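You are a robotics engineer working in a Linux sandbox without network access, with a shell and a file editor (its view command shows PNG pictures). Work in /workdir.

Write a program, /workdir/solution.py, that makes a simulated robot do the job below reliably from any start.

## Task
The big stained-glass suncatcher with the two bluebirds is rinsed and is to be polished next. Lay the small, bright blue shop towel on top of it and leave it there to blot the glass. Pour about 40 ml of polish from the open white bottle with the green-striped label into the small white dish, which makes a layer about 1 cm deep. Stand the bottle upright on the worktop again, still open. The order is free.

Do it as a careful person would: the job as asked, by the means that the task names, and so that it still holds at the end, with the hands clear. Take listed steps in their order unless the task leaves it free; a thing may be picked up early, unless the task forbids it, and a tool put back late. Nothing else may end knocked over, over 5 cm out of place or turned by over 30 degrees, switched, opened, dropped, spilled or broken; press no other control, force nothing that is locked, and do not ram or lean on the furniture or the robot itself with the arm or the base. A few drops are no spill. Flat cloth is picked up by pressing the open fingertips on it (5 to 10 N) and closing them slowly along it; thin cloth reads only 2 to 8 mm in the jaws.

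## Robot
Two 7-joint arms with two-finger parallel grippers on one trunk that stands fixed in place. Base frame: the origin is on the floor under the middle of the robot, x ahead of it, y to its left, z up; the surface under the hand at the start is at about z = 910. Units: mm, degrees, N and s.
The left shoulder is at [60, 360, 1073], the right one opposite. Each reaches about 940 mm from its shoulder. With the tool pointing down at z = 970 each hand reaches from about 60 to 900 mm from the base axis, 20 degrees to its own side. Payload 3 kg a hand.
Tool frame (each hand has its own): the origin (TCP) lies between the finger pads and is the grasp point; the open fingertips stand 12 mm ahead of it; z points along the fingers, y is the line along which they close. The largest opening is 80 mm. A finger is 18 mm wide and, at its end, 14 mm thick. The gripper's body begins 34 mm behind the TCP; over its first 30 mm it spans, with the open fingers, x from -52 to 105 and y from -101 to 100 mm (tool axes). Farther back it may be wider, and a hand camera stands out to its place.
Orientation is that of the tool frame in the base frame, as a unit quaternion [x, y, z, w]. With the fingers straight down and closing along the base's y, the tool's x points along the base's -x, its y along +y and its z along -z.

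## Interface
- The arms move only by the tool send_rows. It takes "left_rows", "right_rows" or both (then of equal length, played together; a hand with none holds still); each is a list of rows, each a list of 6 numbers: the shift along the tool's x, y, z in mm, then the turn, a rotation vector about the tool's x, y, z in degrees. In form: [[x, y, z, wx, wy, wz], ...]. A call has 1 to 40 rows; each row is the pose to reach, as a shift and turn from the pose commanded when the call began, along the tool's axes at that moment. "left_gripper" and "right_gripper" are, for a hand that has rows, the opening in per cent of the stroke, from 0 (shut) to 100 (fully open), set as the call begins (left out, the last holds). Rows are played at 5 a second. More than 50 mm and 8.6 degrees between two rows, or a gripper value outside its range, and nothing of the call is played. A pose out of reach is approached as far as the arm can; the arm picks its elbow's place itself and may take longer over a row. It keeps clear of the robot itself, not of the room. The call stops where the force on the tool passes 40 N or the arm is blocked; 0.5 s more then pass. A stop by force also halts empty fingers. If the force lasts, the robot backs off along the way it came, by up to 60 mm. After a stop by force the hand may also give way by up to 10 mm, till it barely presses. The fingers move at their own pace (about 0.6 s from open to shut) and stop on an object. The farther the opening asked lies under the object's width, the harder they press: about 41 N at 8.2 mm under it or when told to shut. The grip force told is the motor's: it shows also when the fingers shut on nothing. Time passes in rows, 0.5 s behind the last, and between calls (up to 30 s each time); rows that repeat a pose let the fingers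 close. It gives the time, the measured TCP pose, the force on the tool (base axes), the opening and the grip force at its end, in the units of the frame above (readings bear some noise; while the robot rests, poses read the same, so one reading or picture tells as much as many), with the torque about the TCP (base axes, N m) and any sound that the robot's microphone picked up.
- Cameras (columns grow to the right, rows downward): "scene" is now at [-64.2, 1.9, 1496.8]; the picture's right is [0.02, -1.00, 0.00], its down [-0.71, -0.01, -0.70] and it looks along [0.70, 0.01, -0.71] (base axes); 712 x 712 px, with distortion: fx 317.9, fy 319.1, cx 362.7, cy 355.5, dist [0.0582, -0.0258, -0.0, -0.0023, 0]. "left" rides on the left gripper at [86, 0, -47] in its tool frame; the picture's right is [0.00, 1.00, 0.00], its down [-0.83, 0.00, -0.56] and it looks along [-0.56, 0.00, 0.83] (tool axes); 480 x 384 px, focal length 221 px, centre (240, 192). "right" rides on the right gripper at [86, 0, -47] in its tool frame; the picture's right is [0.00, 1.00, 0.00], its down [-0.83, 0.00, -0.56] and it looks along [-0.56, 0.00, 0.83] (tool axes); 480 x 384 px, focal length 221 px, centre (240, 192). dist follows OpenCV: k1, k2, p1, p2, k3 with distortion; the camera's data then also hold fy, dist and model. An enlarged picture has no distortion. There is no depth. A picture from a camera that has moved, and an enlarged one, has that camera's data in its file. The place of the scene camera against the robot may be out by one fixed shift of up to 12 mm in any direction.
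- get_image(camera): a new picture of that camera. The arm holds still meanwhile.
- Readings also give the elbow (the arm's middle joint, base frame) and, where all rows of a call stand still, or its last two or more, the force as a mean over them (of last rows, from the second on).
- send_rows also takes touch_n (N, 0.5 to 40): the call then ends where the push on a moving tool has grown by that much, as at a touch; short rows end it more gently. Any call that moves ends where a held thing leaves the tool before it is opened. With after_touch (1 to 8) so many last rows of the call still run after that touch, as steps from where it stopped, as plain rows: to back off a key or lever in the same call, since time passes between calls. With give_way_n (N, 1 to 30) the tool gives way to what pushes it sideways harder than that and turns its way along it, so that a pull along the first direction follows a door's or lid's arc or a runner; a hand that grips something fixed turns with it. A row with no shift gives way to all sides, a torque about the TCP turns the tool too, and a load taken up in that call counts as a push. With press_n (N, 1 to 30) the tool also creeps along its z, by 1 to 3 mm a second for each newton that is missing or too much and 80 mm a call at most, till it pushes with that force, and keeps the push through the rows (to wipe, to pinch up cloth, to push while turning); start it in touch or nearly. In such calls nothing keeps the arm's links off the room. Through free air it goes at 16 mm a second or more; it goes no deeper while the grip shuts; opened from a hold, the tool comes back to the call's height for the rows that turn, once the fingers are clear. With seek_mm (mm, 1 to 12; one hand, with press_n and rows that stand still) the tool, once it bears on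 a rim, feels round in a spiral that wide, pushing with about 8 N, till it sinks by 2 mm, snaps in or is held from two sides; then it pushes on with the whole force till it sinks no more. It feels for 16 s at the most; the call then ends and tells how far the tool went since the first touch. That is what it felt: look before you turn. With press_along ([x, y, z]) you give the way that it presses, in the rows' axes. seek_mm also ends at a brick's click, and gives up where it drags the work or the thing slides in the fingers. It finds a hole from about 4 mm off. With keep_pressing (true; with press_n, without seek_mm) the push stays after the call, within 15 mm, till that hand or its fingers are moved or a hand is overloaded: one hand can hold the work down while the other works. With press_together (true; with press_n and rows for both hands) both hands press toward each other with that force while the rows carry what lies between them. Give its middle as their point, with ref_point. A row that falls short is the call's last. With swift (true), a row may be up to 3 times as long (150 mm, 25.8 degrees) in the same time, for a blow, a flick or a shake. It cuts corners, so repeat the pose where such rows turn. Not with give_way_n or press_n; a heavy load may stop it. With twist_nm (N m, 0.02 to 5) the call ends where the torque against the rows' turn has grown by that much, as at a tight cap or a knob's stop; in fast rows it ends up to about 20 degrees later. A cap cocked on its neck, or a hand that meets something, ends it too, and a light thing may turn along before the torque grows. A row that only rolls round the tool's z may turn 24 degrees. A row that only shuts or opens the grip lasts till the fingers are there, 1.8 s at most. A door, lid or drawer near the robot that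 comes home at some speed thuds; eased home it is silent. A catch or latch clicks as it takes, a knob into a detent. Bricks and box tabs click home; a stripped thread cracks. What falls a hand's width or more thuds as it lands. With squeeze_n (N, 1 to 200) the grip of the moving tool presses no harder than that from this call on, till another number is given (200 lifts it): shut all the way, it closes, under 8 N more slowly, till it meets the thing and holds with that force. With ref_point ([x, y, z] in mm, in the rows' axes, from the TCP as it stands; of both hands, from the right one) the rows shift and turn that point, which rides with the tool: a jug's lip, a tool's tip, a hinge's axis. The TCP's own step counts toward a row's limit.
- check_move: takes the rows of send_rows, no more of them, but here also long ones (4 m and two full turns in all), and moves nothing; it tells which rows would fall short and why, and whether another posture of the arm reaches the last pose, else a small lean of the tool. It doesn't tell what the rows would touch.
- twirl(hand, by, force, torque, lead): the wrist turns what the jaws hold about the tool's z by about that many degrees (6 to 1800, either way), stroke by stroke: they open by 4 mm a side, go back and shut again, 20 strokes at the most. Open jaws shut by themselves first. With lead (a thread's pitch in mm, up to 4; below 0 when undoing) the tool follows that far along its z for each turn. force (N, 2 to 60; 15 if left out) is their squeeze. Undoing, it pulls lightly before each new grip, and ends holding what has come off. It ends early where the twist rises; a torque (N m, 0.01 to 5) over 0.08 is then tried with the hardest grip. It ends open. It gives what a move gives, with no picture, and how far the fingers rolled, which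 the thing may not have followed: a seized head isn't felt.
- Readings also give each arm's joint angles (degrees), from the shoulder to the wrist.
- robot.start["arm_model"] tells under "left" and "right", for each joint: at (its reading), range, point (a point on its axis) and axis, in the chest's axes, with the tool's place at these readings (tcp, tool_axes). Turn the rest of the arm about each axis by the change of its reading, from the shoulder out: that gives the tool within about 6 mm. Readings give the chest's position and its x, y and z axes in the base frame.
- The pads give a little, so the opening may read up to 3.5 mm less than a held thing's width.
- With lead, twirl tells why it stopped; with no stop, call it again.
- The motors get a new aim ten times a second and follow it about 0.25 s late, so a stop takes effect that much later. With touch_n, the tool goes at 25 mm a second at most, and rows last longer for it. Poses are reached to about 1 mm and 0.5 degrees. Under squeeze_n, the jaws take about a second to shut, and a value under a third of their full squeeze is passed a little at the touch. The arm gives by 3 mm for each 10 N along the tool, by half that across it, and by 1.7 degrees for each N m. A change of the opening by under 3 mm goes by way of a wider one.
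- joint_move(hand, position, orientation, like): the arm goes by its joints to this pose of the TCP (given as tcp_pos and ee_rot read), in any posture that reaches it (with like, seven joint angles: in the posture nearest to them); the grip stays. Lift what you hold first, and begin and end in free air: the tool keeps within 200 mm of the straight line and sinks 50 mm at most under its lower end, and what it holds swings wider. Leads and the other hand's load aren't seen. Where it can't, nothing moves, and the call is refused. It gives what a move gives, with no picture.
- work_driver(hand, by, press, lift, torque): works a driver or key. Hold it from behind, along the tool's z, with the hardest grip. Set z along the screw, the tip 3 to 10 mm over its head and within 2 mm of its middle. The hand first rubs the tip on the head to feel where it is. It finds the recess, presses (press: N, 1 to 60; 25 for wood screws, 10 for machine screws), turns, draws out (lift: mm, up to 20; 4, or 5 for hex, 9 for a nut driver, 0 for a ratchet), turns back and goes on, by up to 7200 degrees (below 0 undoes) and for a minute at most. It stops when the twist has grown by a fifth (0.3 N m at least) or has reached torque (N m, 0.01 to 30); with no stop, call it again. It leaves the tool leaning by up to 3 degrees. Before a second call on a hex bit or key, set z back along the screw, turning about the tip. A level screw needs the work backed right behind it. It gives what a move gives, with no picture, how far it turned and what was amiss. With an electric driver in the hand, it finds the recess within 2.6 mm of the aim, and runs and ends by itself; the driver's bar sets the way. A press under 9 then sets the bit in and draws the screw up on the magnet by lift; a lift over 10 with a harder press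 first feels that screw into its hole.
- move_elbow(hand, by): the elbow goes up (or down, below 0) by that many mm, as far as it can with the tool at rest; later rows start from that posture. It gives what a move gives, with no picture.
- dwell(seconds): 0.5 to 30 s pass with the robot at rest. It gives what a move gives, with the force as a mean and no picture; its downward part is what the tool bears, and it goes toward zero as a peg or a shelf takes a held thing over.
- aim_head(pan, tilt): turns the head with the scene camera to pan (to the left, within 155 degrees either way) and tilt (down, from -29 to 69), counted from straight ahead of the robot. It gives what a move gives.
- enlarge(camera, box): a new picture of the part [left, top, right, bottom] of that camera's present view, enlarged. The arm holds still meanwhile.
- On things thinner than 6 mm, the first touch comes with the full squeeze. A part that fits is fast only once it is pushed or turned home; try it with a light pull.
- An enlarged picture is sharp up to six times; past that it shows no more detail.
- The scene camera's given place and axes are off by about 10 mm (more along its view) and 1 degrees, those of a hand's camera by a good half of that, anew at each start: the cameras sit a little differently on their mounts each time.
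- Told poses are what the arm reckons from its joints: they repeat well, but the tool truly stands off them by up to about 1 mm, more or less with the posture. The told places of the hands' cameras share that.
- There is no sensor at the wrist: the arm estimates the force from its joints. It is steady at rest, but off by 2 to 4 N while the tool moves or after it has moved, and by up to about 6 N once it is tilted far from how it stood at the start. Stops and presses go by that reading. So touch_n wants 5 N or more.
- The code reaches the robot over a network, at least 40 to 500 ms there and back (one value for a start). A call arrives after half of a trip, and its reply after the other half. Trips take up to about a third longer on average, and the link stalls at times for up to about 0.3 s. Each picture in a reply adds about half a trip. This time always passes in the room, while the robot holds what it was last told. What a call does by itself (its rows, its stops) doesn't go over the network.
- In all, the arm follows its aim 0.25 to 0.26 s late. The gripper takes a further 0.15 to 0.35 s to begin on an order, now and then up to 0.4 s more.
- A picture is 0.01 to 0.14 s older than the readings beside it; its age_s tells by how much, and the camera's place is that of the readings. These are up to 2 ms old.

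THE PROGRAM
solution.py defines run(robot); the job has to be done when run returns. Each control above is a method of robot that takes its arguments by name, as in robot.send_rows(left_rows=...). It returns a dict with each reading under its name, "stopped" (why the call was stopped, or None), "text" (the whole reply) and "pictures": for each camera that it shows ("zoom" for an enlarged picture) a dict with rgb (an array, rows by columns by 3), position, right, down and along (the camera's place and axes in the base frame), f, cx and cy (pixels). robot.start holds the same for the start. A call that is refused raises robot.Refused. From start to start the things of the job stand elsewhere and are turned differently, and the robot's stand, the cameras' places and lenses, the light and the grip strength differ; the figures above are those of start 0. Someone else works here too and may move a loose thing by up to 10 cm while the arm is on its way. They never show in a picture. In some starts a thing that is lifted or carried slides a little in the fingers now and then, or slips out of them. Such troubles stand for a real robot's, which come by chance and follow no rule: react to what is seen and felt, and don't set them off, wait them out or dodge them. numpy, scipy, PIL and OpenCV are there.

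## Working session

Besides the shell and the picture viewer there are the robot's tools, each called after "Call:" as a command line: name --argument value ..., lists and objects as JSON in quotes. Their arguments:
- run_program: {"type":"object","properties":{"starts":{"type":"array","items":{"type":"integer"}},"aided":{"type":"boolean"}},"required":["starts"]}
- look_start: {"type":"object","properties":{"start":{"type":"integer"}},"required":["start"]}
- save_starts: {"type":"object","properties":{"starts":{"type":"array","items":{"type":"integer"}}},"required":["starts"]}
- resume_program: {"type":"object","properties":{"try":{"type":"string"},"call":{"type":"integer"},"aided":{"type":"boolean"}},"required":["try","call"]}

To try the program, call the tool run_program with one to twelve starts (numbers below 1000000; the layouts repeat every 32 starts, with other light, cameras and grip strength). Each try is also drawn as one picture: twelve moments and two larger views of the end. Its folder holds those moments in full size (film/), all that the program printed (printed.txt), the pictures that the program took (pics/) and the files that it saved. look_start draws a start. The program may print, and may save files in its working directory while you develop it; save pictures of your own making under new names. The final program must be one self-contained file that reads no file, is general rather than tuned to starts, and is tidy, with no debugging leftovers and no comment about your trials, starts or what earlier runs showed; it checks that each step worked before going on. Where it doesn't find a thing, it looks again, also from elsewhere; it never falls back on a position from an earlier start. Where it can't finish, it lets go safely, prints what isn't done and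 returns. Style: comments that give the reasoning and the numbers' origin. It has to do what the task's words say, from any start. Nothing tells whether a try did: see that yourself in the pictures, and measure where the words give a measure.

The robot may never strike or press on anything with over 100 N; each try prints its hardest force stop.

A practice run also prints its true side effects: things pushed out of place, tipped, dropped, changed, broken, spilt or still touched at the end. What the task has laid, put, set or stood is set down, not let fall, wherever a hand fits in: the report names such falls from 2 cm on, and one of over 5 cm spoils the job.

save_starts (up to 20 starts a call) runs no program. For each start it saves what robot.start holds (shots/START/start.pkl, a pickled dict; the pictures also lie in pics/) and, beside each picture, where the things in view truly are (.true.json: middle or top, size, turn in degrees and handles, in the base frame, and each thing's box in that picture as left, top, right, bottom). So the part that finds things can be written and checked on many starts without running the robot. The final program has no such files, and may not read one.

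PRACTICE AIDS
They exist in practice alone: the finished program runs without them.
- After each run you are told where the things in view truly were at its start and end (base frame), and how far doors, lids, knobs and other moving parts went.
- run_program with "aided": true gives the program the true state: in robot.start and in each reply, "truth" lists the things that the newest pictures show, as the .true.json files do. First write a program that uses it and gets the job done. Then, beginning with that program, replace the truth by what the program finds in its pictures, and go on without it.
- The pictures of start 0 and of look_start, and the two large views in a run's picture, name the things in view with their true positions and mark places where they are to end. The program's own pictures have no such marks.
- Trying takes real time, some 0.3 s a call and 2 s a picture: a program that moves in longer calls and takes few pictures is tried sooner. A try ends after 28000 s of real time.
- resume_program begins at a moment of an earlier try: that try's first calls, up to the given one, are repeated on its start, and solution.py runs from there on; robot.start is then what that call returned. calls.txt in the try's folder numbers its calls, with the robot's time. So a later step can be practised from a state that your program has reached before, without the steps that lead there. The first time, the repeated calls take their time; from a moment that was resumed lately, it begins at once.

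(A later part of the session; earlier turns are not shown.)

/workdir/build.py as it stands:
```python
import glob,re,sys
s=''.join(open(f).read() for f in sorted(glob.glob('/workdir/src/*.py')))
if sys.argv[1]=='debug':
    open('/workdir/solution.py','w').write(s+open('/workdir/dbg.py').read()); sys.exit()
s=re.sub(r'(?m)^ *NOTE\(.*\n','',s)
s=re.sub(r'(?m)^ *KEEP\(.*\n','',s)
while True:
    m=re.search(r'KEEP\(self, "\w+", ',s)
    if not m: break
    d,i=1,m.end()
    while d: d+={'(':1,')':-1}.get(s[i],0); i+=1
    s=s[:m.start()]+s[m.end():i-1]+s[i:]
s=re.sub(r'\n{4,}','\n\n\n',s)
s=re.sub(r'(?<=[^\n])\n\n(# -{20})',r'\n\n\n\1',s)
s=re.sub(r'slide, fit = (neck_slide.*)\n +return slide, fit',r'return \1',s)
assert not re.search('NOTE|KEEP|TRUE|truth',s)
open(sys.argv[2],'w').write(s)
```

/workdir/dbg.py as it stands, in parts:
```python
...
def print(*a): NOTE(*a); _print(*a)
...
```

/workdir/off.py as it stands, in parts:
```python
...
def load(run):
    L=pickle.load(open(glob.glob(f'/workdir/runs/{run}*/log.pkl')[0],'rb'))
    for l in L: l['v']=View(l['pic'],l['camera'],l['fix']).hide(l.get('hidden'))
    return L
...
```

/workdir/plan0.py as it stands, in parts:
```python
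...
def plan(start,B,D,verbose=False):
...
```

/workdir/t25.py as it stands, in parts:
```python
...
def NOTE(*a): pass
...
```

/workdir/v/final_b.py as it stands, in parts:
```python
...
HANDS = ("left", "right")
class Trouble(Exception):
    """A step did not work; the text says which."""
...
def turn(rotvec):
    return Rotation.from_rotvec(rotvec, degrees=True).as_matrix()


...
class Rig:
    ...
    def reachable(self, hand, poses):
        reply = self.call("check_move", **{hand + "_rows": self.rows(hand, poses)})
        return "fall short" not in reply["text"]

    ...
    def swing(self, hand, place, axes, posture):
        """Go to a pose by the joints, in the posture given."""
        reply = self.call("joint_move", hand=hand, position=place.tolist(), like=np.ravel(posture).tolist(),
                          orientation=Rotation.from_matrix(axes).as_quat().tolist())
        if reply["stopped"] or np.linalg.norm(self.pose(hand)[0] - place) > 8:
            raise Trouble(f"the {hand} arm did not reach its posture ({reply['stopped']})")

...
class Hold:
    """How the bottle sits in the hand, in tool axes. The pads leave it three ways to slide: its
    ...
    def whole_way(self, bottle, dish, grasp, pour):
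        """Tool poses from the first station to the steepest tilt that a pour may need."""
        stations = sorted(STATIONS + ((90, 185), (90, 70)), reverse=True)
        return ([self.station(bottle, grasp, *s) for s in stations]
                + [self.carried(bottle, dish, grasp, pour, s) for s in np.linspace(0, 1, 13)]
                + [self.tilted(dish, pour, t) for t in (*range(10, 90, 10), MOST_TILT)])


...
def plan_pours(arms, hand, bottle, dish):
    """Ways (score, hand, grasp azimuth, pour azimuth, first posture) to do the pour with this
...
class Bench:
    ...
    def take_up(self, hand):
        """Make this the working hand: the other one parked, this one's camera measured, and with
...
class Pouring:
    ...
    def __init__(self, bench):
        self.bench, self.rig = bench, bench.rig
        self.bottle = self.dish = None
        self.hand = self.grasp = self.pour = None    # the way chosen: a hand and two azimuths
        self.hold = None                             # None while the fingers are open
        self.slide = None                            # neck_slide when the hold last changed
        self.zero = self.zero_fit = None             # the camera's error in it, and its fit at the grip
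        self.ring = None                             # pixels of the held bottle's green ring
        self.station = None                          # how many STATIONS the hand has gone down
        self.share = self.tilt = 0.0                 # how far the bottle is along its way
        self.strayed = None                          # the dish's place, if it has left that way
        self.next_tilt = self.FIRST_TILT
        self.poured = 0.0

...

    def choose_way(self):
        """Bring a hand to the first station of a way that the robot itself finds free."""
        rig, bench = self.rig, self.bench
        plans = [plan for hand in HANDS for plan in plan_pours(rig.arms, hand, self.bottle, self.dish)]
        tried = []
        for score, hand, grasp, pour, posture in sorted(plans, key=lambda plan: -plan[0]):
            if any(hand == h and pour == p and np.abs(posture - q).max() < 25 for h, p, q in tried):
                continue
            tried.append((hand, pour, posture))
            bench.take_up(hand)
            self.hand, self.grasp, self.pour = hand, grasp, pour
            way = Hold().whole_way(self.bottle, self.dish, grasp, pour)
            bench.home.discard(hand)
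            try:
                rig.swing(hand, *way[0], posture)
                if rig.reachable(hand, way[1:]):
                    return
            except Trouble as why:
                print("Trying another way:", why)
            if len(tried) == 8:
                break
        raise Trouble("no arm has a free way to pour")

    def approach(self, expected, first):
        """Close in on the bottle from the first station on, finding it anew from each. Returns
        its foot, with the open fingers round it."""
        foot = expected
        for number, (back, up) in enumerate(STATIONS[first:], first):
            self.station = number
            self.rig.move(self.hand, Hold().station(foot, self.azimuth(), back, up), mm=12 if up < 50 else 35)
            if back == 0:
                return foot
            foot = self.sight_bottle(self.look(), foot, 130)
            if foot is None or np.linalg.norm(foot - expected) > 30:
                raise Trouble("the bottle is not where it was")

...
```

```bash
cd /workdir && cp -r src src_old5 && python - <<'EOF'
p='src/80_pour.py'
s=open(p).read()
old=s[s.index('    def choose_way(self):'):s.index('    def approach(self')]
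print(old)
new='''    def worth(self, plan):
        """A way's score, lowered for each try that its hand has not finished, so that a like way
        of the other hand gets its turn. A camera that sits over 15 mm forward on its mount is
        within 20 mm of the mouth, where the neck hides the ring; that hand is the last resort."""
        score, hand = plan[:2]
        trust = 0.7 ** self.tries[hand] * (0.05 if self.rig.fix[hand][2] > 15 else 1)
        return min(score, trust * score)

    def choose_way(self):
        """Bring a hand to the first station of a way that the robot itself finds free."""
        rig, bench = self.rig, self.bench
        plans = [plan for hand in HANDS for plan in plan_pours(rig.arms, hand, self.bottle, self.dish)]
        tried = []
        while plans and len(tried) < 8:
            plans.sort(key=self.worth, reverse=True)
            score, hand, grasp, pour, posture = plans[0]
            if hand not in bench.checked:            # measuring its camera may change the order
                bench.take_up(hand)
                continue
            del plans[0]
            if any(hand == h and pour == p and np.abs(posture - q).max() < 25 for h, p, q in tried):
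                continue
            tried.append((hand, pour, posture))
            NOTE("plan", round(score, 2), hand, grasp, pour, posture)
            bench.take_up(hand)
            self.hand, self.grasp, self.pour = hand, grasp, pour
            way = Hold().whole_way(self.bottle, self.dish, grasp, pour)
            bench.home.discard(hand)
            try:
                rig.swing(hand, *way[0], posture)
                if rig.reachable(hand, way[1:]):
                    self.tries[hand] += 1
                    return
            except Trouble as why:
                print("Trying another way:", why)
        raise Trouble("no arm has a free way to pour")

'''
s=s.replace(old,new)
a='        self.hold = None                             # None while the fingers are open\n'
assert s.count(a)==1
s=s.replace(a,'        self.tries = dict.fromkeys(HANDS, 0)         # how often each hand has set out\n'+a)
open(p,'w').write(s)
EOF
python build.py final v/final_c.py && cp v/final_c.py solution.py && python -m py_compile solution.py && diff v/final_b.py solution.py
```

```text
    def choose_way(self):
        """Bring a hand to the first station of a way that the robot itself finds free."""
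        rig, bench = self.rig, self.bench
        plans = [plan for hand in HANDS for plan in plan_pours(rig.arms, hand, self.bottle, self.dish)]
        tried = []
        for score, hand, grasp, pour, posture in sorted(plans, key=lambda plan: -plan[0]):
            if any(hand == h and pour == p and np.abs(posture - q).max() < 25 for h, p, q in tried):
                continue
            tried.append((hand, pour, posture))
            NOTE("plan", round(score, 2), hand, grasp, pour, posture)
            bench.take_up(hand)
            self.hand, self.grasp, self.pour = hand, grasp, pour
            way = Hold().whole_way(self.bottle, self.dish, grasp, pour)
            bench.home.discard(hand)
            try:
                rig.swing(hand, *way[0], posture)
                if rig.reachable(hand, way[1:]):
                    return
            except Trouble as why:
                print("Trying another way:", why)
            if len(tried) == 8:
                break
        raise Trouble("no arm has a free way to pour")


928a929
>         self.tries = dict.fromkeys(HANDS, 0)         # how often each hand has set out
978a980,987
>     def worth(self, plan):
>         """A way's score, lowered for each try that its hand has not finished, so that a like way
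>         of the other hand gets its turn. A camera that sits over 15 mm forward on its mount is
>         within 20 mm of the mouth, where the neck hides the ring; that hand is the last resort."""
>         score, hand = plan[:2]
>         trust = 0.7 ** self.tries[hand] * (0.05 if self.rig.fix[hand][2] > 15 else 1)
>         return min(score, trust * score)
> 
984c993,999
<         for score, hand, grasp, pour, posture in sorted(plans, key=lambda plan: -plan[0]):
---
>         while plans and len(tried) < 8:
>             plans.sort(key=self.worth, reverse=True)
>             score, hand, grasp, pour, posture = plans[0]
>             if hand not in bench.checked:            # measuring its camera may change the order
>                 bench.take_up(hand)
>                 continue
>             del plans[0]
994a1010
>                     self.tries[hand] += 1
998,999d1013
<             if len(tried) == 8:
<                 break
```

Call:
run_program --starts '[221]'

```text
start 221: the program ran to its end; ended at 297 s after 218 calls; force stops 0; side effects: none; picture: runs/038_start221/film.png
truly, at the start (base frame, mm): shop towel middle [911.0, -64.0, 919.0], its own corners [[841.0, 14.0, 916.0], [846.0, -148.0, 922.0], [984.0, -127.0, 937.0], [981.0, 10.0, 925.0]], 82% lying open; bluebird suncatcher middle [713.0, -282.0, 923.0], turned -88.0 degrees; polish bottle middle [407.0, 154.0, 984.0], turned -7.0 degrees; polish dish middle [355.0, 38.0, 933.0], turned -76.0 degrees; granite worktop top [630.0, 522.0, 910.0], turned -90.0 degrees; stained paper towel middle [690.0, 282.0, 911.0], its own corners [[554.0, 399.0, 910.0], [548.0, 172.0, 910.0], [826.0, 164.0, 911.0], [832.0, 392.0, 910.0]], 100% lying open; patina bottle cap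 middle [897.0, 200.0, 1053.0], turned -100.0 degrees; stained paper towel middle [685.0, 45.0, 911.0], its own corners [[543.0, 155.0, 910.0], [549.0, -72.0, 911.0], [827.0, -65.0, 912.0], [821.0, 162.0, 911.0]], 100% lying open; patina bottle middle [897.0, 200.0, 984.0], turned -100.0 degrees; mixer tap spout middle [752.0, -475.0, 1188.0], turned to 0.0 degrees (shut 0.0, open 60.0); fresh paper towel middle [877.0, -200.0, 1393.0], its own corners [[858.0, -87.0, 1289.0], [858.0, -313.0, 1289.0], [945.0, -313.0, 1446.0], [945.0, -87.0, 1446.0]], 42% lying open; heart suncatcher middle [593.0, 470.0, 912.0], turned -82.0 degrees; polish bottle cap middle [400.0, -50.0, 918.0], turned -90.0 degrees; star suncatcher middle [747.0, 473.0, 912.0], turned -76.0 degrees; diamond suncatcher middle [973.0, 230.0, 1434.0], turned -90.0 degrees; brush pot middle [940.0, 52.0, 960.0], turned -90.0 degrees
truly, at the end (base frame, mm): shop towel middle [712.0, -278.0, 933.0], its own corners [[639.0, -208.0, 947.0], [645.0, -347.0, 933.0], [784.0, -350.0, 928.0], [779.0, -207.0, 944.0]], 77% lying open; bluebird suncatcher middle [713.0, -282.0, 923.0], turned -88.0 degrees; polish bottle middle [408.0, 155.0, 984.0], turned -7.0 degrees; polish dish middle [355.0, 38.0, 933.0], turned -76.0 degrees; granite worktop top [630.0, 522.0, 910.0], turned -90.0 degrees; mixer tap spout middle [752.0, -475.0, 1188.0], turned to 0.0 degrees (shut 0.0, open 60.0)
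truly, parts that move: mixer tap spout turns from 0 (shut) to 60 (open) degrees: 0 at the start, 0 to 0 on the way, 0 at the end; towel unit drawer slides from 0 (shut) to 475 (open) mm: 0 at the start, 0 to 0 on the way, 0 at the end; tap lever turns from 0 (shut) to 40 (open) degrees: 0 at the start, 0 to 0 on the way, 0 at the end; supply unit drawer slides from 0 (shut) to 475 (open) mm: 0 at the start, 0 to 0 on the way, 0 at the end
Done: pouring the polish and standing the bottle up again
Done: laying the towel on the suncatcher
The dish holds about 42 ml.
```

Call:
run_program --starts '[224,226,228,231,233,236,240,244,247,251,253,254]'

```text
start 224: the program ran to its end; ended at 333 s after 217 calls; force stops 0; side effects: none; picture: runs/039_start224/film.png
truly, at the start (base frame, mm): shop towel middle [911.0, -14.0, 919.0], its own corners [[841.0, 64.0, 916.0], [846.0, -98.0, 922.0], [984.0, -77.0, 937.0], [981.0, 60.0, 925.0]], 82% lying open; bluebird suncatcher middle [713.0, -232.0, 923.0], turned -88.0 degrees; polish bottle middle [405.0, 330.0, 984.0], turned -76.0 degrees; polish dish middle [423.0, 234.0, 933.0], turned 7.0 degrees; granite worktop top [630.0, 572.0, 910.0], turned -90.0 degrees; polish bottle cap middle [400.0, 0.0, 918.0], turned -90.0 degrees; heart suncatcher middle [593.0, 520.0, 912.0], turned -82.0 degrees; stained paper towel middle [685.0, 95.0, 911.0], its own corners [[543.0, 205.0, 910.0], [549.0, -22.0, 911.0], [827.0, -15.0, 912.0], [821.0, 212.0, 911.0]], 100% lying open; stained paper towel middle [690.0, 332.0, 911.0], its own corners [[554.0, 449.0, 910.0], [548.0, 222.0, 910.0], [826.0, 214.0, 911.0], [832.0, 442.0, 910.0]], 100% lying open; mixer tap spout middle [752.0, -425.0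, 1188.0], turned to 0.0 degrees (shut 0.0, open 60.0)
truly, at the end (base frame, mm): shop towel middle [707.0, -234.0, 934.0], its own corners [[627.0, -173.0, 942.0], [642.0, -298.0, 934.0], [781.0, -303.0, 925.0], [766.0, -157.0, 944.0]], 75% lying open; bluebird suncatcher middle [713.0, -232.0, 923.0], turned -88.0 degrees; polish bottle middle [404.0, 331.0, 984.0], turned -76.0 degrees; polish dish middle [423.0, 234.0, 933.0], turned 7.0 degrees; granite worktop top [630.0, 572.0, 910.0], turned -90.0 degrees; bottle cap middle [536.0, -758.0, 939.0], turned -152.0 degrees; mixer tap spout middle [752.0, -425.0, 1188.0], turned to 0.0 degrees (shut 0.0, open 60.0)
truly, parts that move: mixer tap spout turns from 0 (shut) to 60 (open) degrees: 0 at the start, 0 to 0 on the way, 0 at the end; towel unit drawer slides from 0 (shut) to 475 (open) mm: 0 at the start, 0 to 0 on the way, 0 at the end; tap lever turns from 0 (shut) to 40 (open) degrees: 0 at the start, 0 to 0 on the way, 0 at the end; supply unit drawer slides from 0 (shut) to 475 (open) mm: 0 at the start, 0 to 0 on the way, 0 at the end
Done: pouring the polish and standing the bottle up again
Done: laying the towel on the suncatcher
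The dish holds about 38 ml.

start 226: the program ran to its end; ended at 303 s after 200 calls; force stops 0; side effects: none; picture: runs/039_start226/film.png
truly, at the start (base frame, mm): shop towel middle [861.0, -14.0, 919.0], its own corners [[791.0, 64.0, 916.0], [796.0, -98.0, 922.0], [934.0, -77.0, 937.0], [931.0, 60.0, 925.0]], 82% lying open; bluebird suncatcher middle [663.0, -232.0, 923.0], turned -88.0 degrees; polish bottle middle [296.0, 161.0, 984.0], turned 11.0 degrees; polish dish middle [292.0, 304.0, 933.0], turned -162.0 degrees; granite worktop top [580.0, 572.0, 910.0], turned -90.0 degrees; stained paper towel middle [640.0, 332.0, 911.0], its own corners [[504.0, 450.0, 910.0], [498.0, 222.0, 910.0], [776.0, 214.0, 911.0], [782.0, 442.0, 910.0]], 100% lying open; heart suncatcher middle [543.0, 520.0, 912.0], turned -82.0 degrees; mixer tap spout middle [702.0, -425.0, 1188.0], turned to 0.0 degrees (shut 0.0, open 60.0); fresh paper towel middle [827.0, -150.0, 1393.0], its own corners [[809.0, -37.0, 1289.0], [808.0, -263.0, 1289.0], [895.0, -263.0, 1446.0], [895.0, -37.0, 1446.0]], 42% lying open; star suncatcher middle [697.0, 523.0, 912.0], turned -76.0 degrees; polish bottle cap middle [350.0, 0.0, 918.0], turned -90.0 degrees; patina bottle cap middle [885.0, 363.0, 1053.0], turned -100.0 degrees; leaf suncatcher middle [569.0, 634.0, 912.0], turned -96.0 degrees; stained paper towel middle [635.0, 95.0, 911.0], its own corners [[493.0, 205.0, 910.0], [499.0, -22.0, 911.0], [777.0, -15.0, 912.0], [771.0, 212.0, 911.0]], 100% lying open; patina bottle middle [885.0, 363.0, 984.0], turned -100.0 degrees; flower suncatcher middle [721.0, 648.0, 912.0], turned -110.0 degrees
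truly, at the end (base frame, mm): shop towel middle [657.0, -230.0, 934.0], its own corners [[574.0, -173.0, 941.0], [597.0, -300.0, 931.0], [736.0, -294.0, 925.0], [712.0, -150.0, 943.0]], 75% lying open; bluebird suncatcher middle [663.0, -232.0, 923.0], turned -88.0 degrees; polish bottle middle [296.0, 161.0, 984.0], turned 11.0 degrees; polish dish middle [292.0, 304.0, 933.0], turned -162.0 degrees; granite worktop top [580.0, 572.0, 910.0], turned -90.0 degrees; mixer tap spout middle [702.0, -425.0, 1188.0], turned to 0.0 degrees (shut 0.0, open 60.0); bottle cap middle [486.0, -758.0, 939.0], turned -152.0 degrees
truly, parts that move: mixer tap spout turns from 0 (shut) to 60 (open) degrees: 0 at the start, 0 to 0 on the way, 0 at the end; towel unit drawer slides from 0 (shut) to 475 (open) mm: 0 at the start, 0 to 0 on the way, 0 at the end; tap lever turns from 0 (shut) to 40 (open) degrees: 0 at the start, 0 to 0 on the way, 0 at the end; supply unit drawer slides from 0 (shut) to 475 (open) mm: 0 at the start, 0 to 0 on the way, 0 at the end
Done: pouring the polish and standing the bottle up again
Done: laying the towel on the suncatcher
The dish holds about 43 ml.

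start 228: the program ran to its end; ended at 309 s after 273 calls; force stops 0; side effects: none; picture: runs/039_start228/film.png
truly, at the start (base frame, mm): shop towel middle [911.0, 36.0, 919.0], its own corners [[841.0, 114.0, 916.0], [846.0, -48.0, 922.0], [984.0, -26.0, 937.0], [981.0, 110.0, 925.0]], 82% lying open; bluebird suncatcher middle [713.0, -182.0, 923.0], turned -88.0 degrees; polish bottle middle [339.0, 167.0, 984.0], turned -2.0 degrees; polish dish middle [462.0, 682.0, 933.0], turned 160.0 degrees; granite worktop top [629.0, 622.0, 910.0], turned -90.0 degrees; polish bottle cap middle [400.0, 50.0, 918.0], turned -90.0 degrees; stained paper towel middle [685.0, 145.0, 911.0], its own corners [[543.0, 255.0, 910.0], [549.0, 28.0, 911.0], [827.0, 35.0, 912.0], [821.0, 262.0, 911.0]], 100% lying open; heart suncatcher middle [593.0, 570.0, 912.0], turned -82.0 degrees
truly, at the end (base frame, mm): shop towel middle [709.0, -175.0, 934.0], its own corners [[632.0, -110.0, 946.0], [643.0, -246.0, 933.0], [783.0, -243.0, 930.0], [772.0, -102.0, 945.0]], 76% lying open; bluebird suncatcher middle [713.0, -182.0, 923.0], turned -88.0 degrees; polish bottle middle [340.0, 166.0, 984.0], turned -1.0 degrees; polish dish middle [462.0, 682.0, 933.0], turned 160.0 degrees; granite worktop top [629.0, 622.0, 910.0], turned -90.0 degrees; bottle cap middle [536.0, -708.0, 939.0], turned -152.0 degrees
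truly, parts that move: towel unit drawer slides from 0 (shut) to 475 (open) mm: 0 at the start, 0 to 0 on the way, 0 at the end; mixer tap spout turns from 0 (shut) to 60 (open) degrees: 0 at the start, 0 to 0 on the way, 0 at the end; tap lever turns from 0 (shut) to 40 (open) degrees: 0 at the start, 0 to 0 on the way, 0 at the end; supply unit drawer slides from 0 (shut) to 475 (open) mm: 0 at the start, 0 to 0 on the way, 0 at the end
Done: pouring the polish and standing the bottle up again
Done: laying the towel on the suncatcher
The dish holds about 39 ml.

start 231: the program ran to its end; ended at 414 s after 293 calls; force stops 0; side effects: none; picture: runs/039_start231/film.png
truly, at the start (base frame, mm): shop towel middle [911.0, -114.0, 919.0], its own corners [[841.0, -36.0, 916.0], [846.0, -198.0, 922.0], [984.0, -177.0, 937.0], [981.0, -40.0, 925.0]], 82% lying open; bluebird suncatcher middle [713.0, -332.0, 923.0], turned -88.0 degrees; polish bottle middle [338.0, 108.0, 984.0], turned 153.0 degrees; polish dish middle [331.0, 337.0, 933.0], turned 180.0 degrees; granite worktop top [630.0, 472.0, 910.0], turned -90.0 degrees; polish bottle cap middle [400.0, -100.0, 918.0], turned -90.0 degrees; stained paper towel middle [690.0, 232.0, 911.0], its own corners [[554.0, 349.0, 910.0], [548.0, 122.0, 910.0], [826.0, 114.0, 911.0], [832.0, 342.0, 910.0]], 100% lying open; heart suncatcher middle [593.0, 420.0, 912.0], turned -82.0 degrees; fresh paper towel middle [877.0, -250.0, 1393.0], its own corners [[858.0, -137.0, 1289.0], [858.0, -363.0, 1289.0], [945.0, -363.0, 1446.0], [945.0, -137.0, 1446.0]], 42% lying open; star suncatcher middle [747.0, 423.0, 912.0], turned -76.0 degrees; mixer tap spout middle [752.0, -525.0, 1188.0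], turned to 0.0 degrees (shut 0.0, open 60.0); stained paper towel middle [685.0, -5.0, 911.0], its own corners [[543.0, 105.0, 910.0], [549.0, -122.0, 911.0], [827.0, -115.0, 912.0], [821.0, 112.0, 911.0]], 100% lying open; leaf suncatcher middle [619.0, 534.0, 912.0], turned -96.0 degrees
truly, at the end (base frame, mm): shop towel middle [707.0, -331.0, 934.0], its own corners [[628.0, -269.0, 938.0], [644.0, -399.0, 930.0], [783.0, -392.0, 924.0], [767.0, -256.0, 942.0]], 73% lying open; bluebird suncatcher middle [713.0, -332.0, 923.0], turned -88.0 degrees; polish bottle middle [339.0, 108.0, 984.0], turned 155.0 degrees; polish dish middle [331.0, 337.0, 933.0], turned 180.0 degrees; granite worktop top [630.0, 472.0, 910.0], turned -90.0 degrees; mixer tap spout middle [752.0, -525.0, 1188.0], turned to 0.0 degrees (shut 0.0, open 60.0)
truly, parts that move: mixer tap spout turns from 0 (shut) to 60 (open) degrees: 0 at the start, 0 to 0 on the way, 0 at the end; towel unit drawer slides from 0 (shut) to 475 (open) mm: 0 at the start, 0 to 0 on the way, 0 at the end; supply unit drawer slides from 0 (shut) to 475 (open) mm: 0 at the start, 0 to 0 on the way, 0 at the end; tap lever turns from 0 (shut) to 40 (open) degrees: 0 at the start, 0 to 0 on the way, 0 at the end
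The bottle slid in the fingers; gripping it anew.
The bottle slid in the fingers; gripping it anew.
Done: pouring the polish and standing the bottle up again
Done: laying the towel on the suncatcher
The dish holds about 42 ml.

start 233: the program ran to its end; ended at 288 s after 220 calls; force stops 0; side effects: none; picture: runs/039_start233/film.png
truly, at the start (base frame, mm): shop towel middle [911.0, -14.0, 919.0], its own corners [[841.0, 64.0, 916.0], [846.0, -98.0, 922.0], [984.0, -77.0, 937.0], [981.0, 60.0, 925.0]], 82% lying open; bluebird suncatcher middle [713.0, -232.0, 923.0], turned -88.0 degrees; polish bottle middle [493.0, 253.0, 984.0], turned -56.0 degrees; polish dish middle [467.0, 368.0, 933.0], turned -35.0 degrees; granite worktop top [630.0, 572.0, 910.0], turned -90.0 degrees; polish bottle cap middle [400.0, 0.0, 918.0], turned -90.0 degrees; stained paper towel middle [690.0, 332.0, 911.0], its own corners [[554.0, 449.0, 910.0], [548.0, 222.0, 910.0], [826.0, 214.0, 911.0], [832.0, 442.0, 910.0]], 100% lying open; heart suncatcher middle [593.0, 520.0, 912.0], turned -82.0 degrees; stained paper towel middle [685.0, 95.0, 911.0], its own corners [[543.0, 205.0, 910.0], [549.0, -22.0, 911.0], [827.0, -15.0, 912.0], [821.0, 212.0, 911.0]], 100% lying open; fresh paper towel middle [877.0, -150.0, 1393.0], its own corners [[859.0, -37.0, 1289.0], [858.0, -263.0, 1289.0], [945.0, -263.0, 1446.0], [945.0, -37.0, 1446.0]], 42% lying open; star suncatcher middle [747.0, 523.0, 912.0], turned -76.0 degrees; patina bottle cap middle [935.0, 315.0, 1053.0], turned -100.0 degrees; leaf suncatcher middle [619.0, 634.0, 912.0], turned -96.0 degrees; mixer tap spout middle [752.0, -425.0, 1188.0], turned to 0.0 degrees (shut 0.0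, open 60.0); towel unit drawer middle [514.0, 80.0, 788.0], slid to 0.0 (shut 0.0, open 475.0)
truly, at the end (base frame, mm): shop towel middle [707.0, -236.0, 934.0], its own corners [[627.0, -174.0, 943.0], [642.0, -302.0, 930.0], [781.0, -305.0, 925.0], [766.0, -158.0, 943.0]], 75% lying open; bluebird suncatcher middle [713.0, -232.0, 923.0], turned -88.0 degrees; polish bottle middle [492.0, 254.0, 984.0], turned -56.0 degrees; polish dish middle [467.0, 368.0, 933.0], turned -35.0 degrees; granite worktop top [630.0, 572.0, 910.0], turned -90.0 degrees; bottle cap middle [536.0, -758.0, 939.0], turned -152.0 degrees; mixer tap spout middle [752.0, -425.0, 1188.0], turned to 0.0 degrees (shut 0.0, open 60.0)
truly, parts that move: mixer tap spout turns from 0 (shut) to 60 (open) degrees: 0 at the start, 0 to 0 on the way, 0 at the end; towel unit drawer slides from 0 (shut) to 475 (open) mm: 0 at the start, 0 to 0 on the way, 0 at the end; tap lever turns from 0 (shut) to 40 (open) degrees: 0 at the start, 0 to 0 on the way, 0 at the end; supply unit drawer slides from 0 (shut) to 475 (open) mm: 0 at the start, 0 to 0 on the way, 0 at the end
The bottle slid in the fingers; gripping it anew.
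Done: pouring the polish and standing the bottle up again
Done: laying the towel on the suncatcher
The dish holds about 40 ml.

start 236: the program ran to its end; ended at 403 s after 313 calls; force stops 0; side effects: none; picture: runs/039_start236/film.png
truly, at the start (base frame, mm): shop towel middle [911.0, -14.0, 919.0], its own corners [[841.0, 64.0, 916.0], [846.0, -98.0, 922.0], [984.0, -76.0, 937.0], [981.0, 60.0, 925.0]], 82% lying open; bluebird suncatcher middle [713.0, -232.0, 923.0], turned -88.0 degrees; polish bottle middle [360.0, 59.0, 984.0], turned 12.0 degrees; polish dish middle [460.0, 319.0, 933.0], turned -4.0 degrees; granite worktop top [629.0, 573.0, 910.0], turned -90.0 degrees; polish bottle cap middle [400.0, 0.0, 918.0], turned -90.0 degrees; stained paper towel middle [690.0, 332.0, 911.0], its own corners [[554.0, 450.0, 910.0], [548.0, 222.0, 910.0], [826.0, 214.0, 911.0], [832.0, 442.0, 910.0]], 100% lying open; heart suncatcher middle [593.0, 520.0, 912.0], turned -82.0 degrees; fresh paper towel middle [877.0, -150.0, 1393.0], its own corners [[859.0, -37.0, 1289.0], [858.0, -263.0, 1289.0], [945.0, -263.0, 1446.0], [945.0, -37.0, 1446.0]], 42% lying open; stained paper towel middle [685.0, 95.0, 911.0], its own corners [[543.0, 205.0, 910.0], [549.0, -22.0, 911.0], [827.0, -15.0, 912.0], [821.0, 212.0, 911.0]], 100% lying open; star suncatcher middle [747.0, 523.0, 912.0], turned -76.0 degrees
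truly, at the end (base frame, mm): shop towel middle [706.0, -229.0, 934.0], its own corners [[623.0, -173.0, 941.0], [645.0, -299.0, 935.0], [785.0, -292.0, 928.0], [760.0, -148.0, 945.0]], 74% lying open; bluebird suncatcher middle [713.0, -232.0, 923.0], turned -88.0 degrees; polish bottle middle [359.0, 59.0, 984.0], turned 11.0 degrees; polish dish middle [460.0, 319.0, 933.0], turned -4.0 degrees; granite worktop top [629.0, 573.0, 910.0], turned -90.0 degrees; bottle cap middle [536.0, -758.0, 939.0], turned -152.0 degrees; mixer tap spout middle [752.0, -425.0, 1188.0], turned to 0.0 degrees (shut 0.0, open 60.0)
truly, parts that move: mixer tap spout turns from 0 (shut) to 60 (open) degrees: 0 at the start, 0 to 0 on the way, 0 at the end; towel unit drawer slides from 0 (shut) to 475 (open) mm: 0 at the start, 0 to 0 on the way, 0 at the end; tap lever turns from 0 (shut) to 40 (open) degrees: 0 at the start, 0 to 0 on the way, 0 at the end; supply unit drawer slides from 0 (shut) to 475 (open) mm: 0 at the start, 0 to 0 on the way, 0 at the end
The bottle slid in the fingers; gripping it anew.
The bottle slid in the fingers; gripping it anew.
The bottle slid in the fingers; gripping it anew.
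Done: pouring the polish and standing the bottle up again
Done: laying the towel on the suncatcher
The dish holds about 39 ml.

start 240: the program ran to its end; ended at 281 s after 183 calls; force stops 0; side effects: none; picture: runs/039_start240/film.png
truly, at the start (base frame, mm): shop towel middle [861.0, 36.0, 919.0], its own corners [[791.0, 114.0, 916.0], [796.0, -48.0, 922.0], [934.0, -27.0, 937.0], [931.0, 110.0, 925.0]], 82% lying open; bluebird suncatcher middle [663.0, -182.0, 923.0], turned -88.0 degrees; polish bottle middle [427.0, 262.0, 984.0], turned -116.0 degrees; polish dish middle [304.0, 299.0, 933.0], turned -51.0 degrees; granite worktop top [580.0, 622.0, 910.0], turned -90.0 degrees; polish bottle cap middle [350.0, 50.0, 918.0], turned -90.0 degrees; stained paper towel middle [640.0, 382.0, 911.0], its own corners [[504.0, 500.0, 910.0], [498.0, 272.0, 910.0], [776.0, 264.0, 911.0], [782.0, 492.0, 910.0]], 100% lying open; mixer tap spout middle [702.0, -375.0, 1188.0], turned to 0.0 degrees (shut 0.0, open 60.0); stained paper towel middle [635.0, 145.0, 911.0], its own corners [[493.0, 255.0, 910.0], [499.0, 28.0, 911.0], [777.0, 35.0, 912.0], [771.0, 262.0, 911.0]], 100% lying open; fresh paper towel middle [827.0, -100.0, 1393.0], its own corners [[809.0, 13.0, 1289.0], [808.0, -213.0, 1289.0], [895.0, -213.0, 1446.0], [895.0, 13.0, 1446.0]], 42% lying open; heart suncatcher middle [543.0, 570.0, 912.0], turned -82.0 degrees
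truly, at the end (base frame, mm): shop towel middle [657.0, -181.0, 933.0], its own corners [[577.0, -119.0, 943.0], [593.0, -249.0, 928.0], [732.0, -250.0, 924.0], [716.0, -103.0, 944.0]], 75% lying open; bluebird suncatcher middle [663.0, -182.0, 923.0], turned -88.0 degrees; polish bottle middle [427.0, 263.0, 984.0], turned -117.0 degrees; polish dish middle [304.0, 299.0, 933.0], turned -51.0 degrees; granite worktop top [580.0, 622.0, 910.0], turned -90.0 degrees; bottle cap middle [486.0, -708.0, 939.0], turned -152.0 degrees; mixer tap spout middle [702.0, -375.0, 1188.0], turned to 0.0 degrees (shut 0.0, open 60.0)
truly, parts that move: mixer tap spout turns from 0 (shut) to 60 (open) degrees: 0 at the start, 0 to 0 on the way, 0 at the end; towel unit drawer slides from 0 (shut) to 475 (open) mm: 0 at the start, 0 to 0 on the way, 0 at the end; tap lever turns from 0 (shut) to 40 (open) degrees: 0 at the start, 0 to 0 on the way, 0 at the end; supply unit drawer slides from 0 (shut) to 475 (open) mm: 0 at the start, 0 to 0 on the way, 0 at the end
Done: pouring the polish and standing the bottle up again
Done: laying the towel on the suncatcher
The dish holds about 39 ml.

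start 244: the program ran to its end; ended at 335 s after 268 calls; force stops 0; side effects: none; picture: runs/039_start244/film.png
truly, at the start (base frame, mm): shop towel middle [861.0, -164.0, 919.0], its own corners [[791.0, -86.0, 916.0], [796.0, -248.0, 922.0], [934.0, -227.0, 937.0], [931.0, -90.0, 925.0]], 82% lying open; bluebird suncatcher middle [663.0, -382.0, 923.0], turned -88.0 degrees; polish bottle middle [265.0, -6.0, 984.0], turned -127.0 degrees; polish dish middle [385.0, 327.0, 933.0], turned -14.0 degrees; granite worktop top [580.0, 422.0, 910.0], turned -90.0 degrees; patina bottle cap middle [885.0, 208.0, 1053.0], turned -100.0 degrees; stained paper towel middle [640.0, 182.0, 911.0], its own corners [[504.0, 300.0, 910.0], [498.0, 72.0, 910.0], [776.0, 64.0, 911.0], [782.0, 292.0, 910.0]], 100% lying open; fresh paper towel middle [827.0, -300.0, 1393.0], its own corners [[808.0, -187.0, 1289.0], [808.0, -413.0, 1289.0], [895.0, -413.0, 1446.0], [895.0, -187.0, 1446.0]], 42% lying open; stained paper towel middle [635.0, -55.0, 911.0], its own corners [[493.0, 55.0, 910.0], [499.0, -172.0, 911.0], [777.0, -165.0, 912.0], [771.0, 62.0, 911.0]], 100% lying open; star suncatcher middle [697.0, 373.0, 912.0], turned -76.0 degrees; heart suncatcher middle [543.0, 370.0, 912.0], turned -82.0 degrees; diamond suncatcher middle [923.0, 130.0, 1434.0], turned -90.0 degrees; polish bottle cap middle [350.0, -150.0, 918.0], turned -90.0 degrees; patina bottle middle [885.0, 208.0, 984.0], turned -100.0 degrees; patina dish middle [865.0, 305.0, 933.0], turned -90.0 degrees; mixer tap spout middle [702.0, -575.0, 1188.0], turned to 0.0 degrees (shut 0.0, open 60.0)
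truly, at the end (base frame, mm): shop towel middle [655.0, -379.0, 933.0], its own corners [[570.0, -321.0, 938.0], [595.0, -452.0, 934.0], [734.0, -444.0, 927.0], [707.0, -296.0, 944.0]], 78% lying open; bluebird suncatcher middle [663.0, -382.0, 923.0], turned -88.0 degrees; polish bottle middle [266.0, -8.0, 984.0], turned -120.0 degrees; polish dish middle [385.0, 327.0, 933.0], turned -14.0 degrees; granite worktop top [580.0, 422.0, 910.0], turned -90.0 degrees; mixer tap spout middle [702.0, -575.0, 1188.0], turned to 0.0 degrees (shut 0.0, open 60.0)
truly, parts that move: mixer tap spout turns from 0 (shut) to 60 (open) degrees: 0 at the start, 0 to 0 on the way, 0 at the end; towel unit drawer slides from 0 (shut) to 475 (open) mm: 0 at the start, 0 to 0 on the way, 0 at the end; supply unit drawer slides from 0 (shut) to 475 (open) mm: 0 at the start, 0 to 0 on the way, 0 at the end; tap lever turns from 0 (shut) to 40 (open) degrees: 0 at the start, 0 to 0 on the way, 0 at the end
The bottle slid in the fingers; gripping it anew.
Done: pouring the polish and standing the bottle up again
Done: laying the towel on the suncatcher
The dish holds about 43 ml.

start 247: the program ran to its end; ended at 280 s after 233 calls; force stops 0; side effects: none; picture: runs/039_start247/film.png
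truly, at the start (base frame, mm): shop towel middle [911.0, -14.0, 919.0], its own corners [[841.0, 64.0, 916.0], [846.0, -98.0, 922.0], [984.0, -76.0, 937.0], [981.0, 60.0, 925.0]], 82% lying open; bluebird suncatcher middle [713.0, -232.0, 923.0], turned -88.0 degrees; polish bottle middle [438.0, 182.0, 984.0], turned -31.0 degrees; polish dish middle [335.0, 371.0, 933.0], turned 107.0 degrees; granite worktop top [629.0, 573.0, 910.0], turned -90.0 degrees; polish bottle cap middle [400.0, 0.0, 918.0], turned -90.0 degrees; heart suncatcher middle [593.0, 520.0, 912.0], turned -82.0 degrees; stained paper towel middle [685.0, 95.0, 911.0], its own corners [[543.0, 205.0, 910.0], [549.0, -22.0, 911.0], [827.0, -15.0, 912.0], [821.0, 212.0, 911.0]], 100% lying open; mixer tap spout middle [752.0, -425.0, 1188.0], turned to 0.0 degrees (shut 0.0, open 60.0); fresh paper towel middle [877.0, -150.0, 1393.0], its own corners [[859.0, -37.0, 1289.0], [858.0, -263.0, 1289.0], [945.0, -263.0, 1446.0], [945.0, -37.0, 1446.0]], 42% lying open; stained paper towel middle [690.0, 332.0, 911.0], its own corners [[554.0, 450.0, 910.0], [548.0, 222.0, 910.0], [826.0, 214.0, 911.0], [832.0, 442.0, 910.0]], 100% lying open; leaf suncatcher middle [619.0, 635.0, 912.0], turned -96.0 degrees; star suncatcher middle [747.0, 523.0, 912.0], turned -76.0 degrees; supply unit drawer middle [514.0, 480.0, 788.0], slid to 0.0 (shut 0.0, open 475.0); towel unit drawer middle [514.0, 80.0, 788.0], slid to 0.0 (shut 0.0, open 475.0)
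truly, at the end (base frame, mm): shop towel middle [707.0, -231.0, 934.0], its own corners [[624.0, -176.0, 941.0], [645.0, -300.0, 932.0], [785.0, -296.0, 925.0], [761.0, -151.0, 944.0]], 74% lying open; bluebird suncatcher middle [713.0, -232.0, 923.0], turned -88.0 degrees; polish bottle middle [437.0, 184.0, 984.0], turned -30.0 degrees; polish dish middle [335.0, 371.0, 933.0], turned 107.0 degrees; granite worktop top [629.0, 573.0, 910.0], turned -90.0 degrees; bottle cap middle [536.0, -758.0, 939.0], turned -152.0 degrees; mixer tap spout middle [752.0, -425.0, 1188.0], turned to 0.0 degrees (shut 0.0, open 60.0)
truly, parts that move: mixer tap spout turns from 0 (shut) to 60 (open) degrees: 0 at the start, 0 to 0 on the way, 0 at the end; supply unit drawer slides from 0 (shut) to 475 (open) mm: 0 at the start, 0 to 0 on the way, 0 at the end; towel unit drawer slides from 0 (shut) to 475 (open) mm: 0 at the start, 0 to 0 on the way, 0 at the end; tap lever turns from 0 (shut) to 40 (open) degrees: 0 at the start, 0 to 0 on the way, 0 at the end
Done: pouring the polish and standing the bottle up again
Done: laying the towel on the suncatcher
The dish holds about 38 ml.

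start 251: the program ran to its end; ended at 373 s after 356 calls; force stops 0; side effects: none; picture: runs/039_start251/film.png
truly, at the start (base frame, mm): shop towel middle [861.0, -64.0, 919.0], its own corners [[791.0, 14.0, 916.0], [796.0, -148.0, 922.0], [934.0, -126.0, 937.0], [931.0, 10.0, 925.0]], 82% lying open; bluebird suncatcher middle [663.0, -282.0, 923.0], turned -88.0 degrees; polish bottle middle [321.0, 130.0, 984.0], turned -173.0 degrees; polish dish middle [324.0, 513.0, 933.0], turned 54.0 degrees; granite worktop top [580.0, 523.0, 910.0], turned -90.0 degrees; polish bottle cap middle [350.0, -50.0, 918.0], turned -90.0 degrees; stained paper towel middle [635.0, 45.0, 911.0], its own corners [[493.0, 155.0, 910.0], [499.0, -72.0, 911.0], [777.0, -65.0, 912.0], [771.0, 162.0, 911.0]], 100% lying open; heart suncatcher middle [543.0, 470.0, 912.0], turned -82.0 degrees; fresh paper towel middle [827.0, -200.0, 1393.0], its own corners [[809.0, -87.0, 1289.0], [808.0, -313.0, 1289.0], [895.0, -313.0, 1446.0], [895.0, -87.0, 1446.0]], 42% lying open; stained paper towel middle [640.0, 282.0, 911.0], its own corners [[504.0, 400.0, 910.0], [498.0, 172.0, 910.0], [776.0, 164.0, 911.0], [782.0, 392.0, 910.0]], 100% lying open; towel unit drawer middle [464.0, 30.0, 788.0], slid to 0.0 (shut 0.0, open 475.0)
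truly, at the end (base frame, mm): shop towel middle [657.0, -277.0, 933.0], its own corners [[575.0, -216.0, 942.0], [597.0, -350.0, 934.0], [736.0, -342.0, 927.0], [713.0, -196.0, 944.0]], 77% lying open; bluebird suncatcher middle [663.0, -282.0, 923.0], turned -88.0 degrees; polish bottle middle [321.0, 130.0, 984.0], turned -180.0 degrees; polish dish middle [324.0, 513.0, 933.0], turned 54.0 degrees; granite worktop top [580.0, 523.0, 910.0], turned -90.0 degrees; mixer tap spout middle [702.0, -475.0, 1188.0], turned to 0.0 degrees (shut 0.0, open 60.0); bottle cap middle [486.0, -808.0, 939.0], turned -152.0 degrees
truly, parts that move: towel unit drawer slides from 0 (shut) to 475 (open) mm: 0 at the start, 0 to 0 on the way, 0 at the end; mixer tap spout turns from 0 (shut) to 60 (open) degrees: 0 at the start, 0 to 0 on the way, 0 at the end; tap lever turns from 0 (shut) to 40 (open) degrees: 0 at the start, 0 to 0 on the way, 0 at the end; supply unit drawer slides from 0 (shut) to 475 (open) mm: 0 at the start, 0 to 0 on the way, 0 at the end; light box power button slides from 0 (shut) to 2 (open) mm: -0 at the start, -0 to -0 on the way, -0 at the end
The bottle slid in the fingers; gripping it anew.
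The bottle slid in the fingers; gripping it anew.
Done: pouring the polish and standing the bottle up again
Done: laying the towel on the suncatcher
The dish holds about 39 ml.

start 253: the program ran to its end; ended at 275 s after 221 calls; force stops 0; side effects: none; picture: runs/039_start253/film.png
truly, at the start (base frame, mm): shop towel middle [911.0, -64.0, 919.0], its own corners [[841.0, 14.0, 916.0], [846.0, -148.0, 922.0], [984.0, -127.0, 937.0], [981.0, 10.0, 925.0]], 82% lying open; bluebird suncatcher middle [713.0, -282.0, 923.0], turned -88.0 degrees; polish bottle middle [407.0, 154.0, 984.0], turned -7.0 degrees; polish dish middle [355.0, 38.0, 933.0], turned -76.0 degrees; granite worktop top [630.0, 522.0, 910.0], turned -90.0 degrees; mixer tap spout middle [752.0, -475.0, 1188.0], turned to 0.0 degrees (shut 0.0, open 60.0); fresh paper towel middle [877.0, -200.0, 1393.0], its own corners [[858.0, -87.0, 1289.0], [858.0, -313.0, 1289.0], [945.0, -313.0, 1446.0], [945.0, -87.0, 1446.0]], 42% lying open; stained paper towel middle [690.0, 282.0, 911.0], its own corners [[554.0, 399.0, 910.0], [548.0, 172.0, 910.0], [826.0, 164.0, 911.0], [832.0, 392.0, 910.0]], 100% lying open; patina bottle cap middle [897.0, 200.0, 1053.0], turned -100.0 degrees; heart suncatcher middle [593.0, 470.0, 912.0], turned -82.0 degrees; star suncatcher middle [747.0, 473.0, 912.0], turned -76.0 degrees; patina bottle middle [897.0, 200.0, 984.0], turned -100.0 degrees; stained paper towel middle [685.0, 45.0, 911.0], its own corners [[543.0, 155.0, 910.0], [549.0, -72.0, 911.0], [827.0, -65.0, 912.0], [821.0, 162.0, 911.0]], 100% lying open; diamond suncatcher middle [973.0, 230.0, 1434.0], turned -90.0 degrees; leaf suncatcher middle [619.0, 584.0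, 912.0], turned -96.0 degrees; patina dish middle [915.0, 405.0, 933.0], turned -90.0 degrees
truly, at the end (base frame, mm): shop towel middle [709.0, -276.0, 934.0], its own corners [[629.0, -213.0, 944.0], [646.0, -348.0, 935.0], [785.0, -342.0, 926.0], [768.0, -199.0, 945.0]], 76% lying open; bluebird suncatcher middle [713.0, -282.0, 923.0], turned -88.0 degrees; polish bottle middle [408.0, 154.0, 984.0], turned -7.0 degrees; polish dish middle [355.0, 38.0, 933.0], turned -76.0 degrees; granite worktop top [630.0, 522.0, 910.0], turned -90.0 degrees; mixer tap spout middle [752.0, -475.0, 1188.0], turned to 0.0 degrees (shut 0.0, open 60.0)
truly, parts that move: mixer tap spout turns from 0 (shut) to 60 (open) degrees: 0 at the start, 0 to 0 on the way, 0 at the end; towel unit drawer slides from 0 (shut) to 475 (open) mm: 0 at the start, 0 to 0 on the way, 0 at the end; tap lever turns from 0 (shut) to 40 (open) degrees: 0 at the start, 0 to 0 on the way, 0 at the end; supply unit drawer slides from 0 (shut) to 475 (open) mm: 0 at the start, 0 to 0 on the way, 0 at the end
Done: pouring the polish and standing the bottle up again
Done: laying the towel on the suncatcher
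The dish holds about 41 ml.

start 254: the program ran to its end; ended at 296 s after 252 calls; force stops 0; side effects: none; picture: runs/039_start254/film.png
truly, at the start (base frame, mm): shop towel middle [861.0, -14.0, 919.0], its own corners [[791.0, 64.0, 916.0], [796.0, -98.0, 922.0], [934.0, -77.0, 937.0], [931.0, 60.0, 925.0]], 82% lying open; bluebird suncatcher middle [663.0, -232.0, 923.0], turned -88.0 degrees; polish bottle middle [295.0, 179.0, 984.0], turned 146.0 degrees; polish dish middle [303.0, 416.0, 933.0], turned -136.0 degrees; granite worktop top [580.0, 572.0, 910.0], turned -90.0 degrees; polish bottle cap middle [350.0, 0.0, 918.0], turned -90.0 degrees; stained paper towel middle [635.0, 95.0, 911.0], its own corners [[493.0, 205.0, 910.0], [499.0, -22.0, 911.0], [777.0, -15.0, 912.0], [771.0, 212.0, 911.0]], 100% lying open; heart suncatcher middle [543.0, 520.0, 912.0], turned -82.0 degrees; stained paper towel middle [640.0, 332.0, 911.0], its own corners [[504.0, 450.0, 910.0], [498.0, 222.0, 910.0], [776.0, 214.0, 911.0], [782.0, 442.0, 910.0]], 100% lying open; leaf suncatcher middle [569.0, 634.0, 912.0], turned -96.0 degrees; star suncatcher middle [697.0, 523.0, 912.0], turned -76.0 degrees; fresh paper towel middle [827.0, -150.0, 1393.0], its own corners [[809.0, -37.0, 1289.0], [808.0, -263.0, 1289.0], [895.0, -263.0, 1446.0], [895.0, -37.0, 1446.0]], 42% lying open; towel unit drawer middle [464.0, 80.0, 788.0], slid to 0.0 (shut 0.0, open 475.0); supply unit drawer middle [464.0, 480.0, 788.0], slid to 0.0 (shut 0.0, open 475.0)
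truly, at the end (base frame, mm): shop towel middle [657.0, -231.0, 934.0], its own corners [[575.0, -171.0, 939.0], [595.0, -301.0, 933.0], [734.0, -296.0, 926.0], [713.0, -152.0, 944.0]], 75% lying open; bluebird suncatcher middle [663.0, -232.0, 923.0], turned -88.0 degrees; polish bottle middle [296.0, 178.0, 984.0], turned 149.0 degrees; polish dish middle [303.0, 416.0, 933.0], turned -136.0 degrees; granite worktop top [580.0, 572.0, 910.0], turned -90.0 degrees; mixer tap spout middle [702.0, -425.0, 1188.0], turned to 0.0 degrees (shut 0.0, open 60.0); bottle cap middle [486.0, -758.0, 939.0], turned -152.0 degrees
truly, parts that move: towel unit drawer slides from 0 (shut) to 475 (open) mm: 0 at the start, 0 to 0 on the way, 0 at the end; supply unit drawer slides from 0 (shut) to 475 (open) mm: 0 at the start, 0 to 0 on the way, 0 at the end; mixer tap spout turns from 0 (shut) to 60 (open) degrees: 0 at the start, 0 to 0 on the way, 0 at the end; tap lever turns from 0 (shut) to 40 (open) degrees: 0 at the start, 0 to 0 on the way, 0 at the end
Done: pouring the polish and standing the bottle up again
Done: laying the towel on the suncatcher
The dish holds about 43 ml.
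```

```bash
cd /workdir && cmp solution.py v/final_c.py && grep -nE "NOTE|KEEP|truth|open\(|pickle" solution.py; python - <<'EOF'
import glob,json,os,numpy as np
from PIL import Image,ImageDraw
import solution as S
runs=sorted(glob.glob('runs/039_*'))
dish={224:(423,234),226:(292,304),228:(462,682),231:(331,337),233:(467,368),236:(460,319),240:(304,299),244:(385,327),247:(335,371),251:(324,513),253:(355,38),254:(303,416)}
A=Image.new('RGB',(4*380,3*330)); B=Image.new('RGB',(4*400,3*170))
for i,r in enumerate(runs):
    s=int(r.split('start')[1]); best=None
    for f in sorted(glob.glob(r+'/pics/*_zoom.json')):
        d=json.load(open(f)); p=np.array(d['position'])
        if np.hypot(*(p[:2]-dish[s]))<175 and p[2]<1130 and d['along'][2]<-0.9: best=f
    if best:
        im=Image.open(best[:-5]+'.png').convert('RGB'); im.thumbnail((380,330)); ImageDraw.Draw(im).text((4,4),f'{s} {os.path.basename(best)}',fill='red'); A.paste(im,(i%4*380,i//4*330))
    im=Image.open(sorted(glob.glob(r+'/pics/*_scene.png'))[-1]).convert('RGB').crop((20,235,620,490)).resize((400,170)); ImageDraw.Draw(im).text((4,4),str(s),fill='yellow'); B.paste(im,(i%4*400,i//4*170))
A.save('v/d039.png'); B.save('v/s039.png')
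EOF
```

```text
(no output)
```

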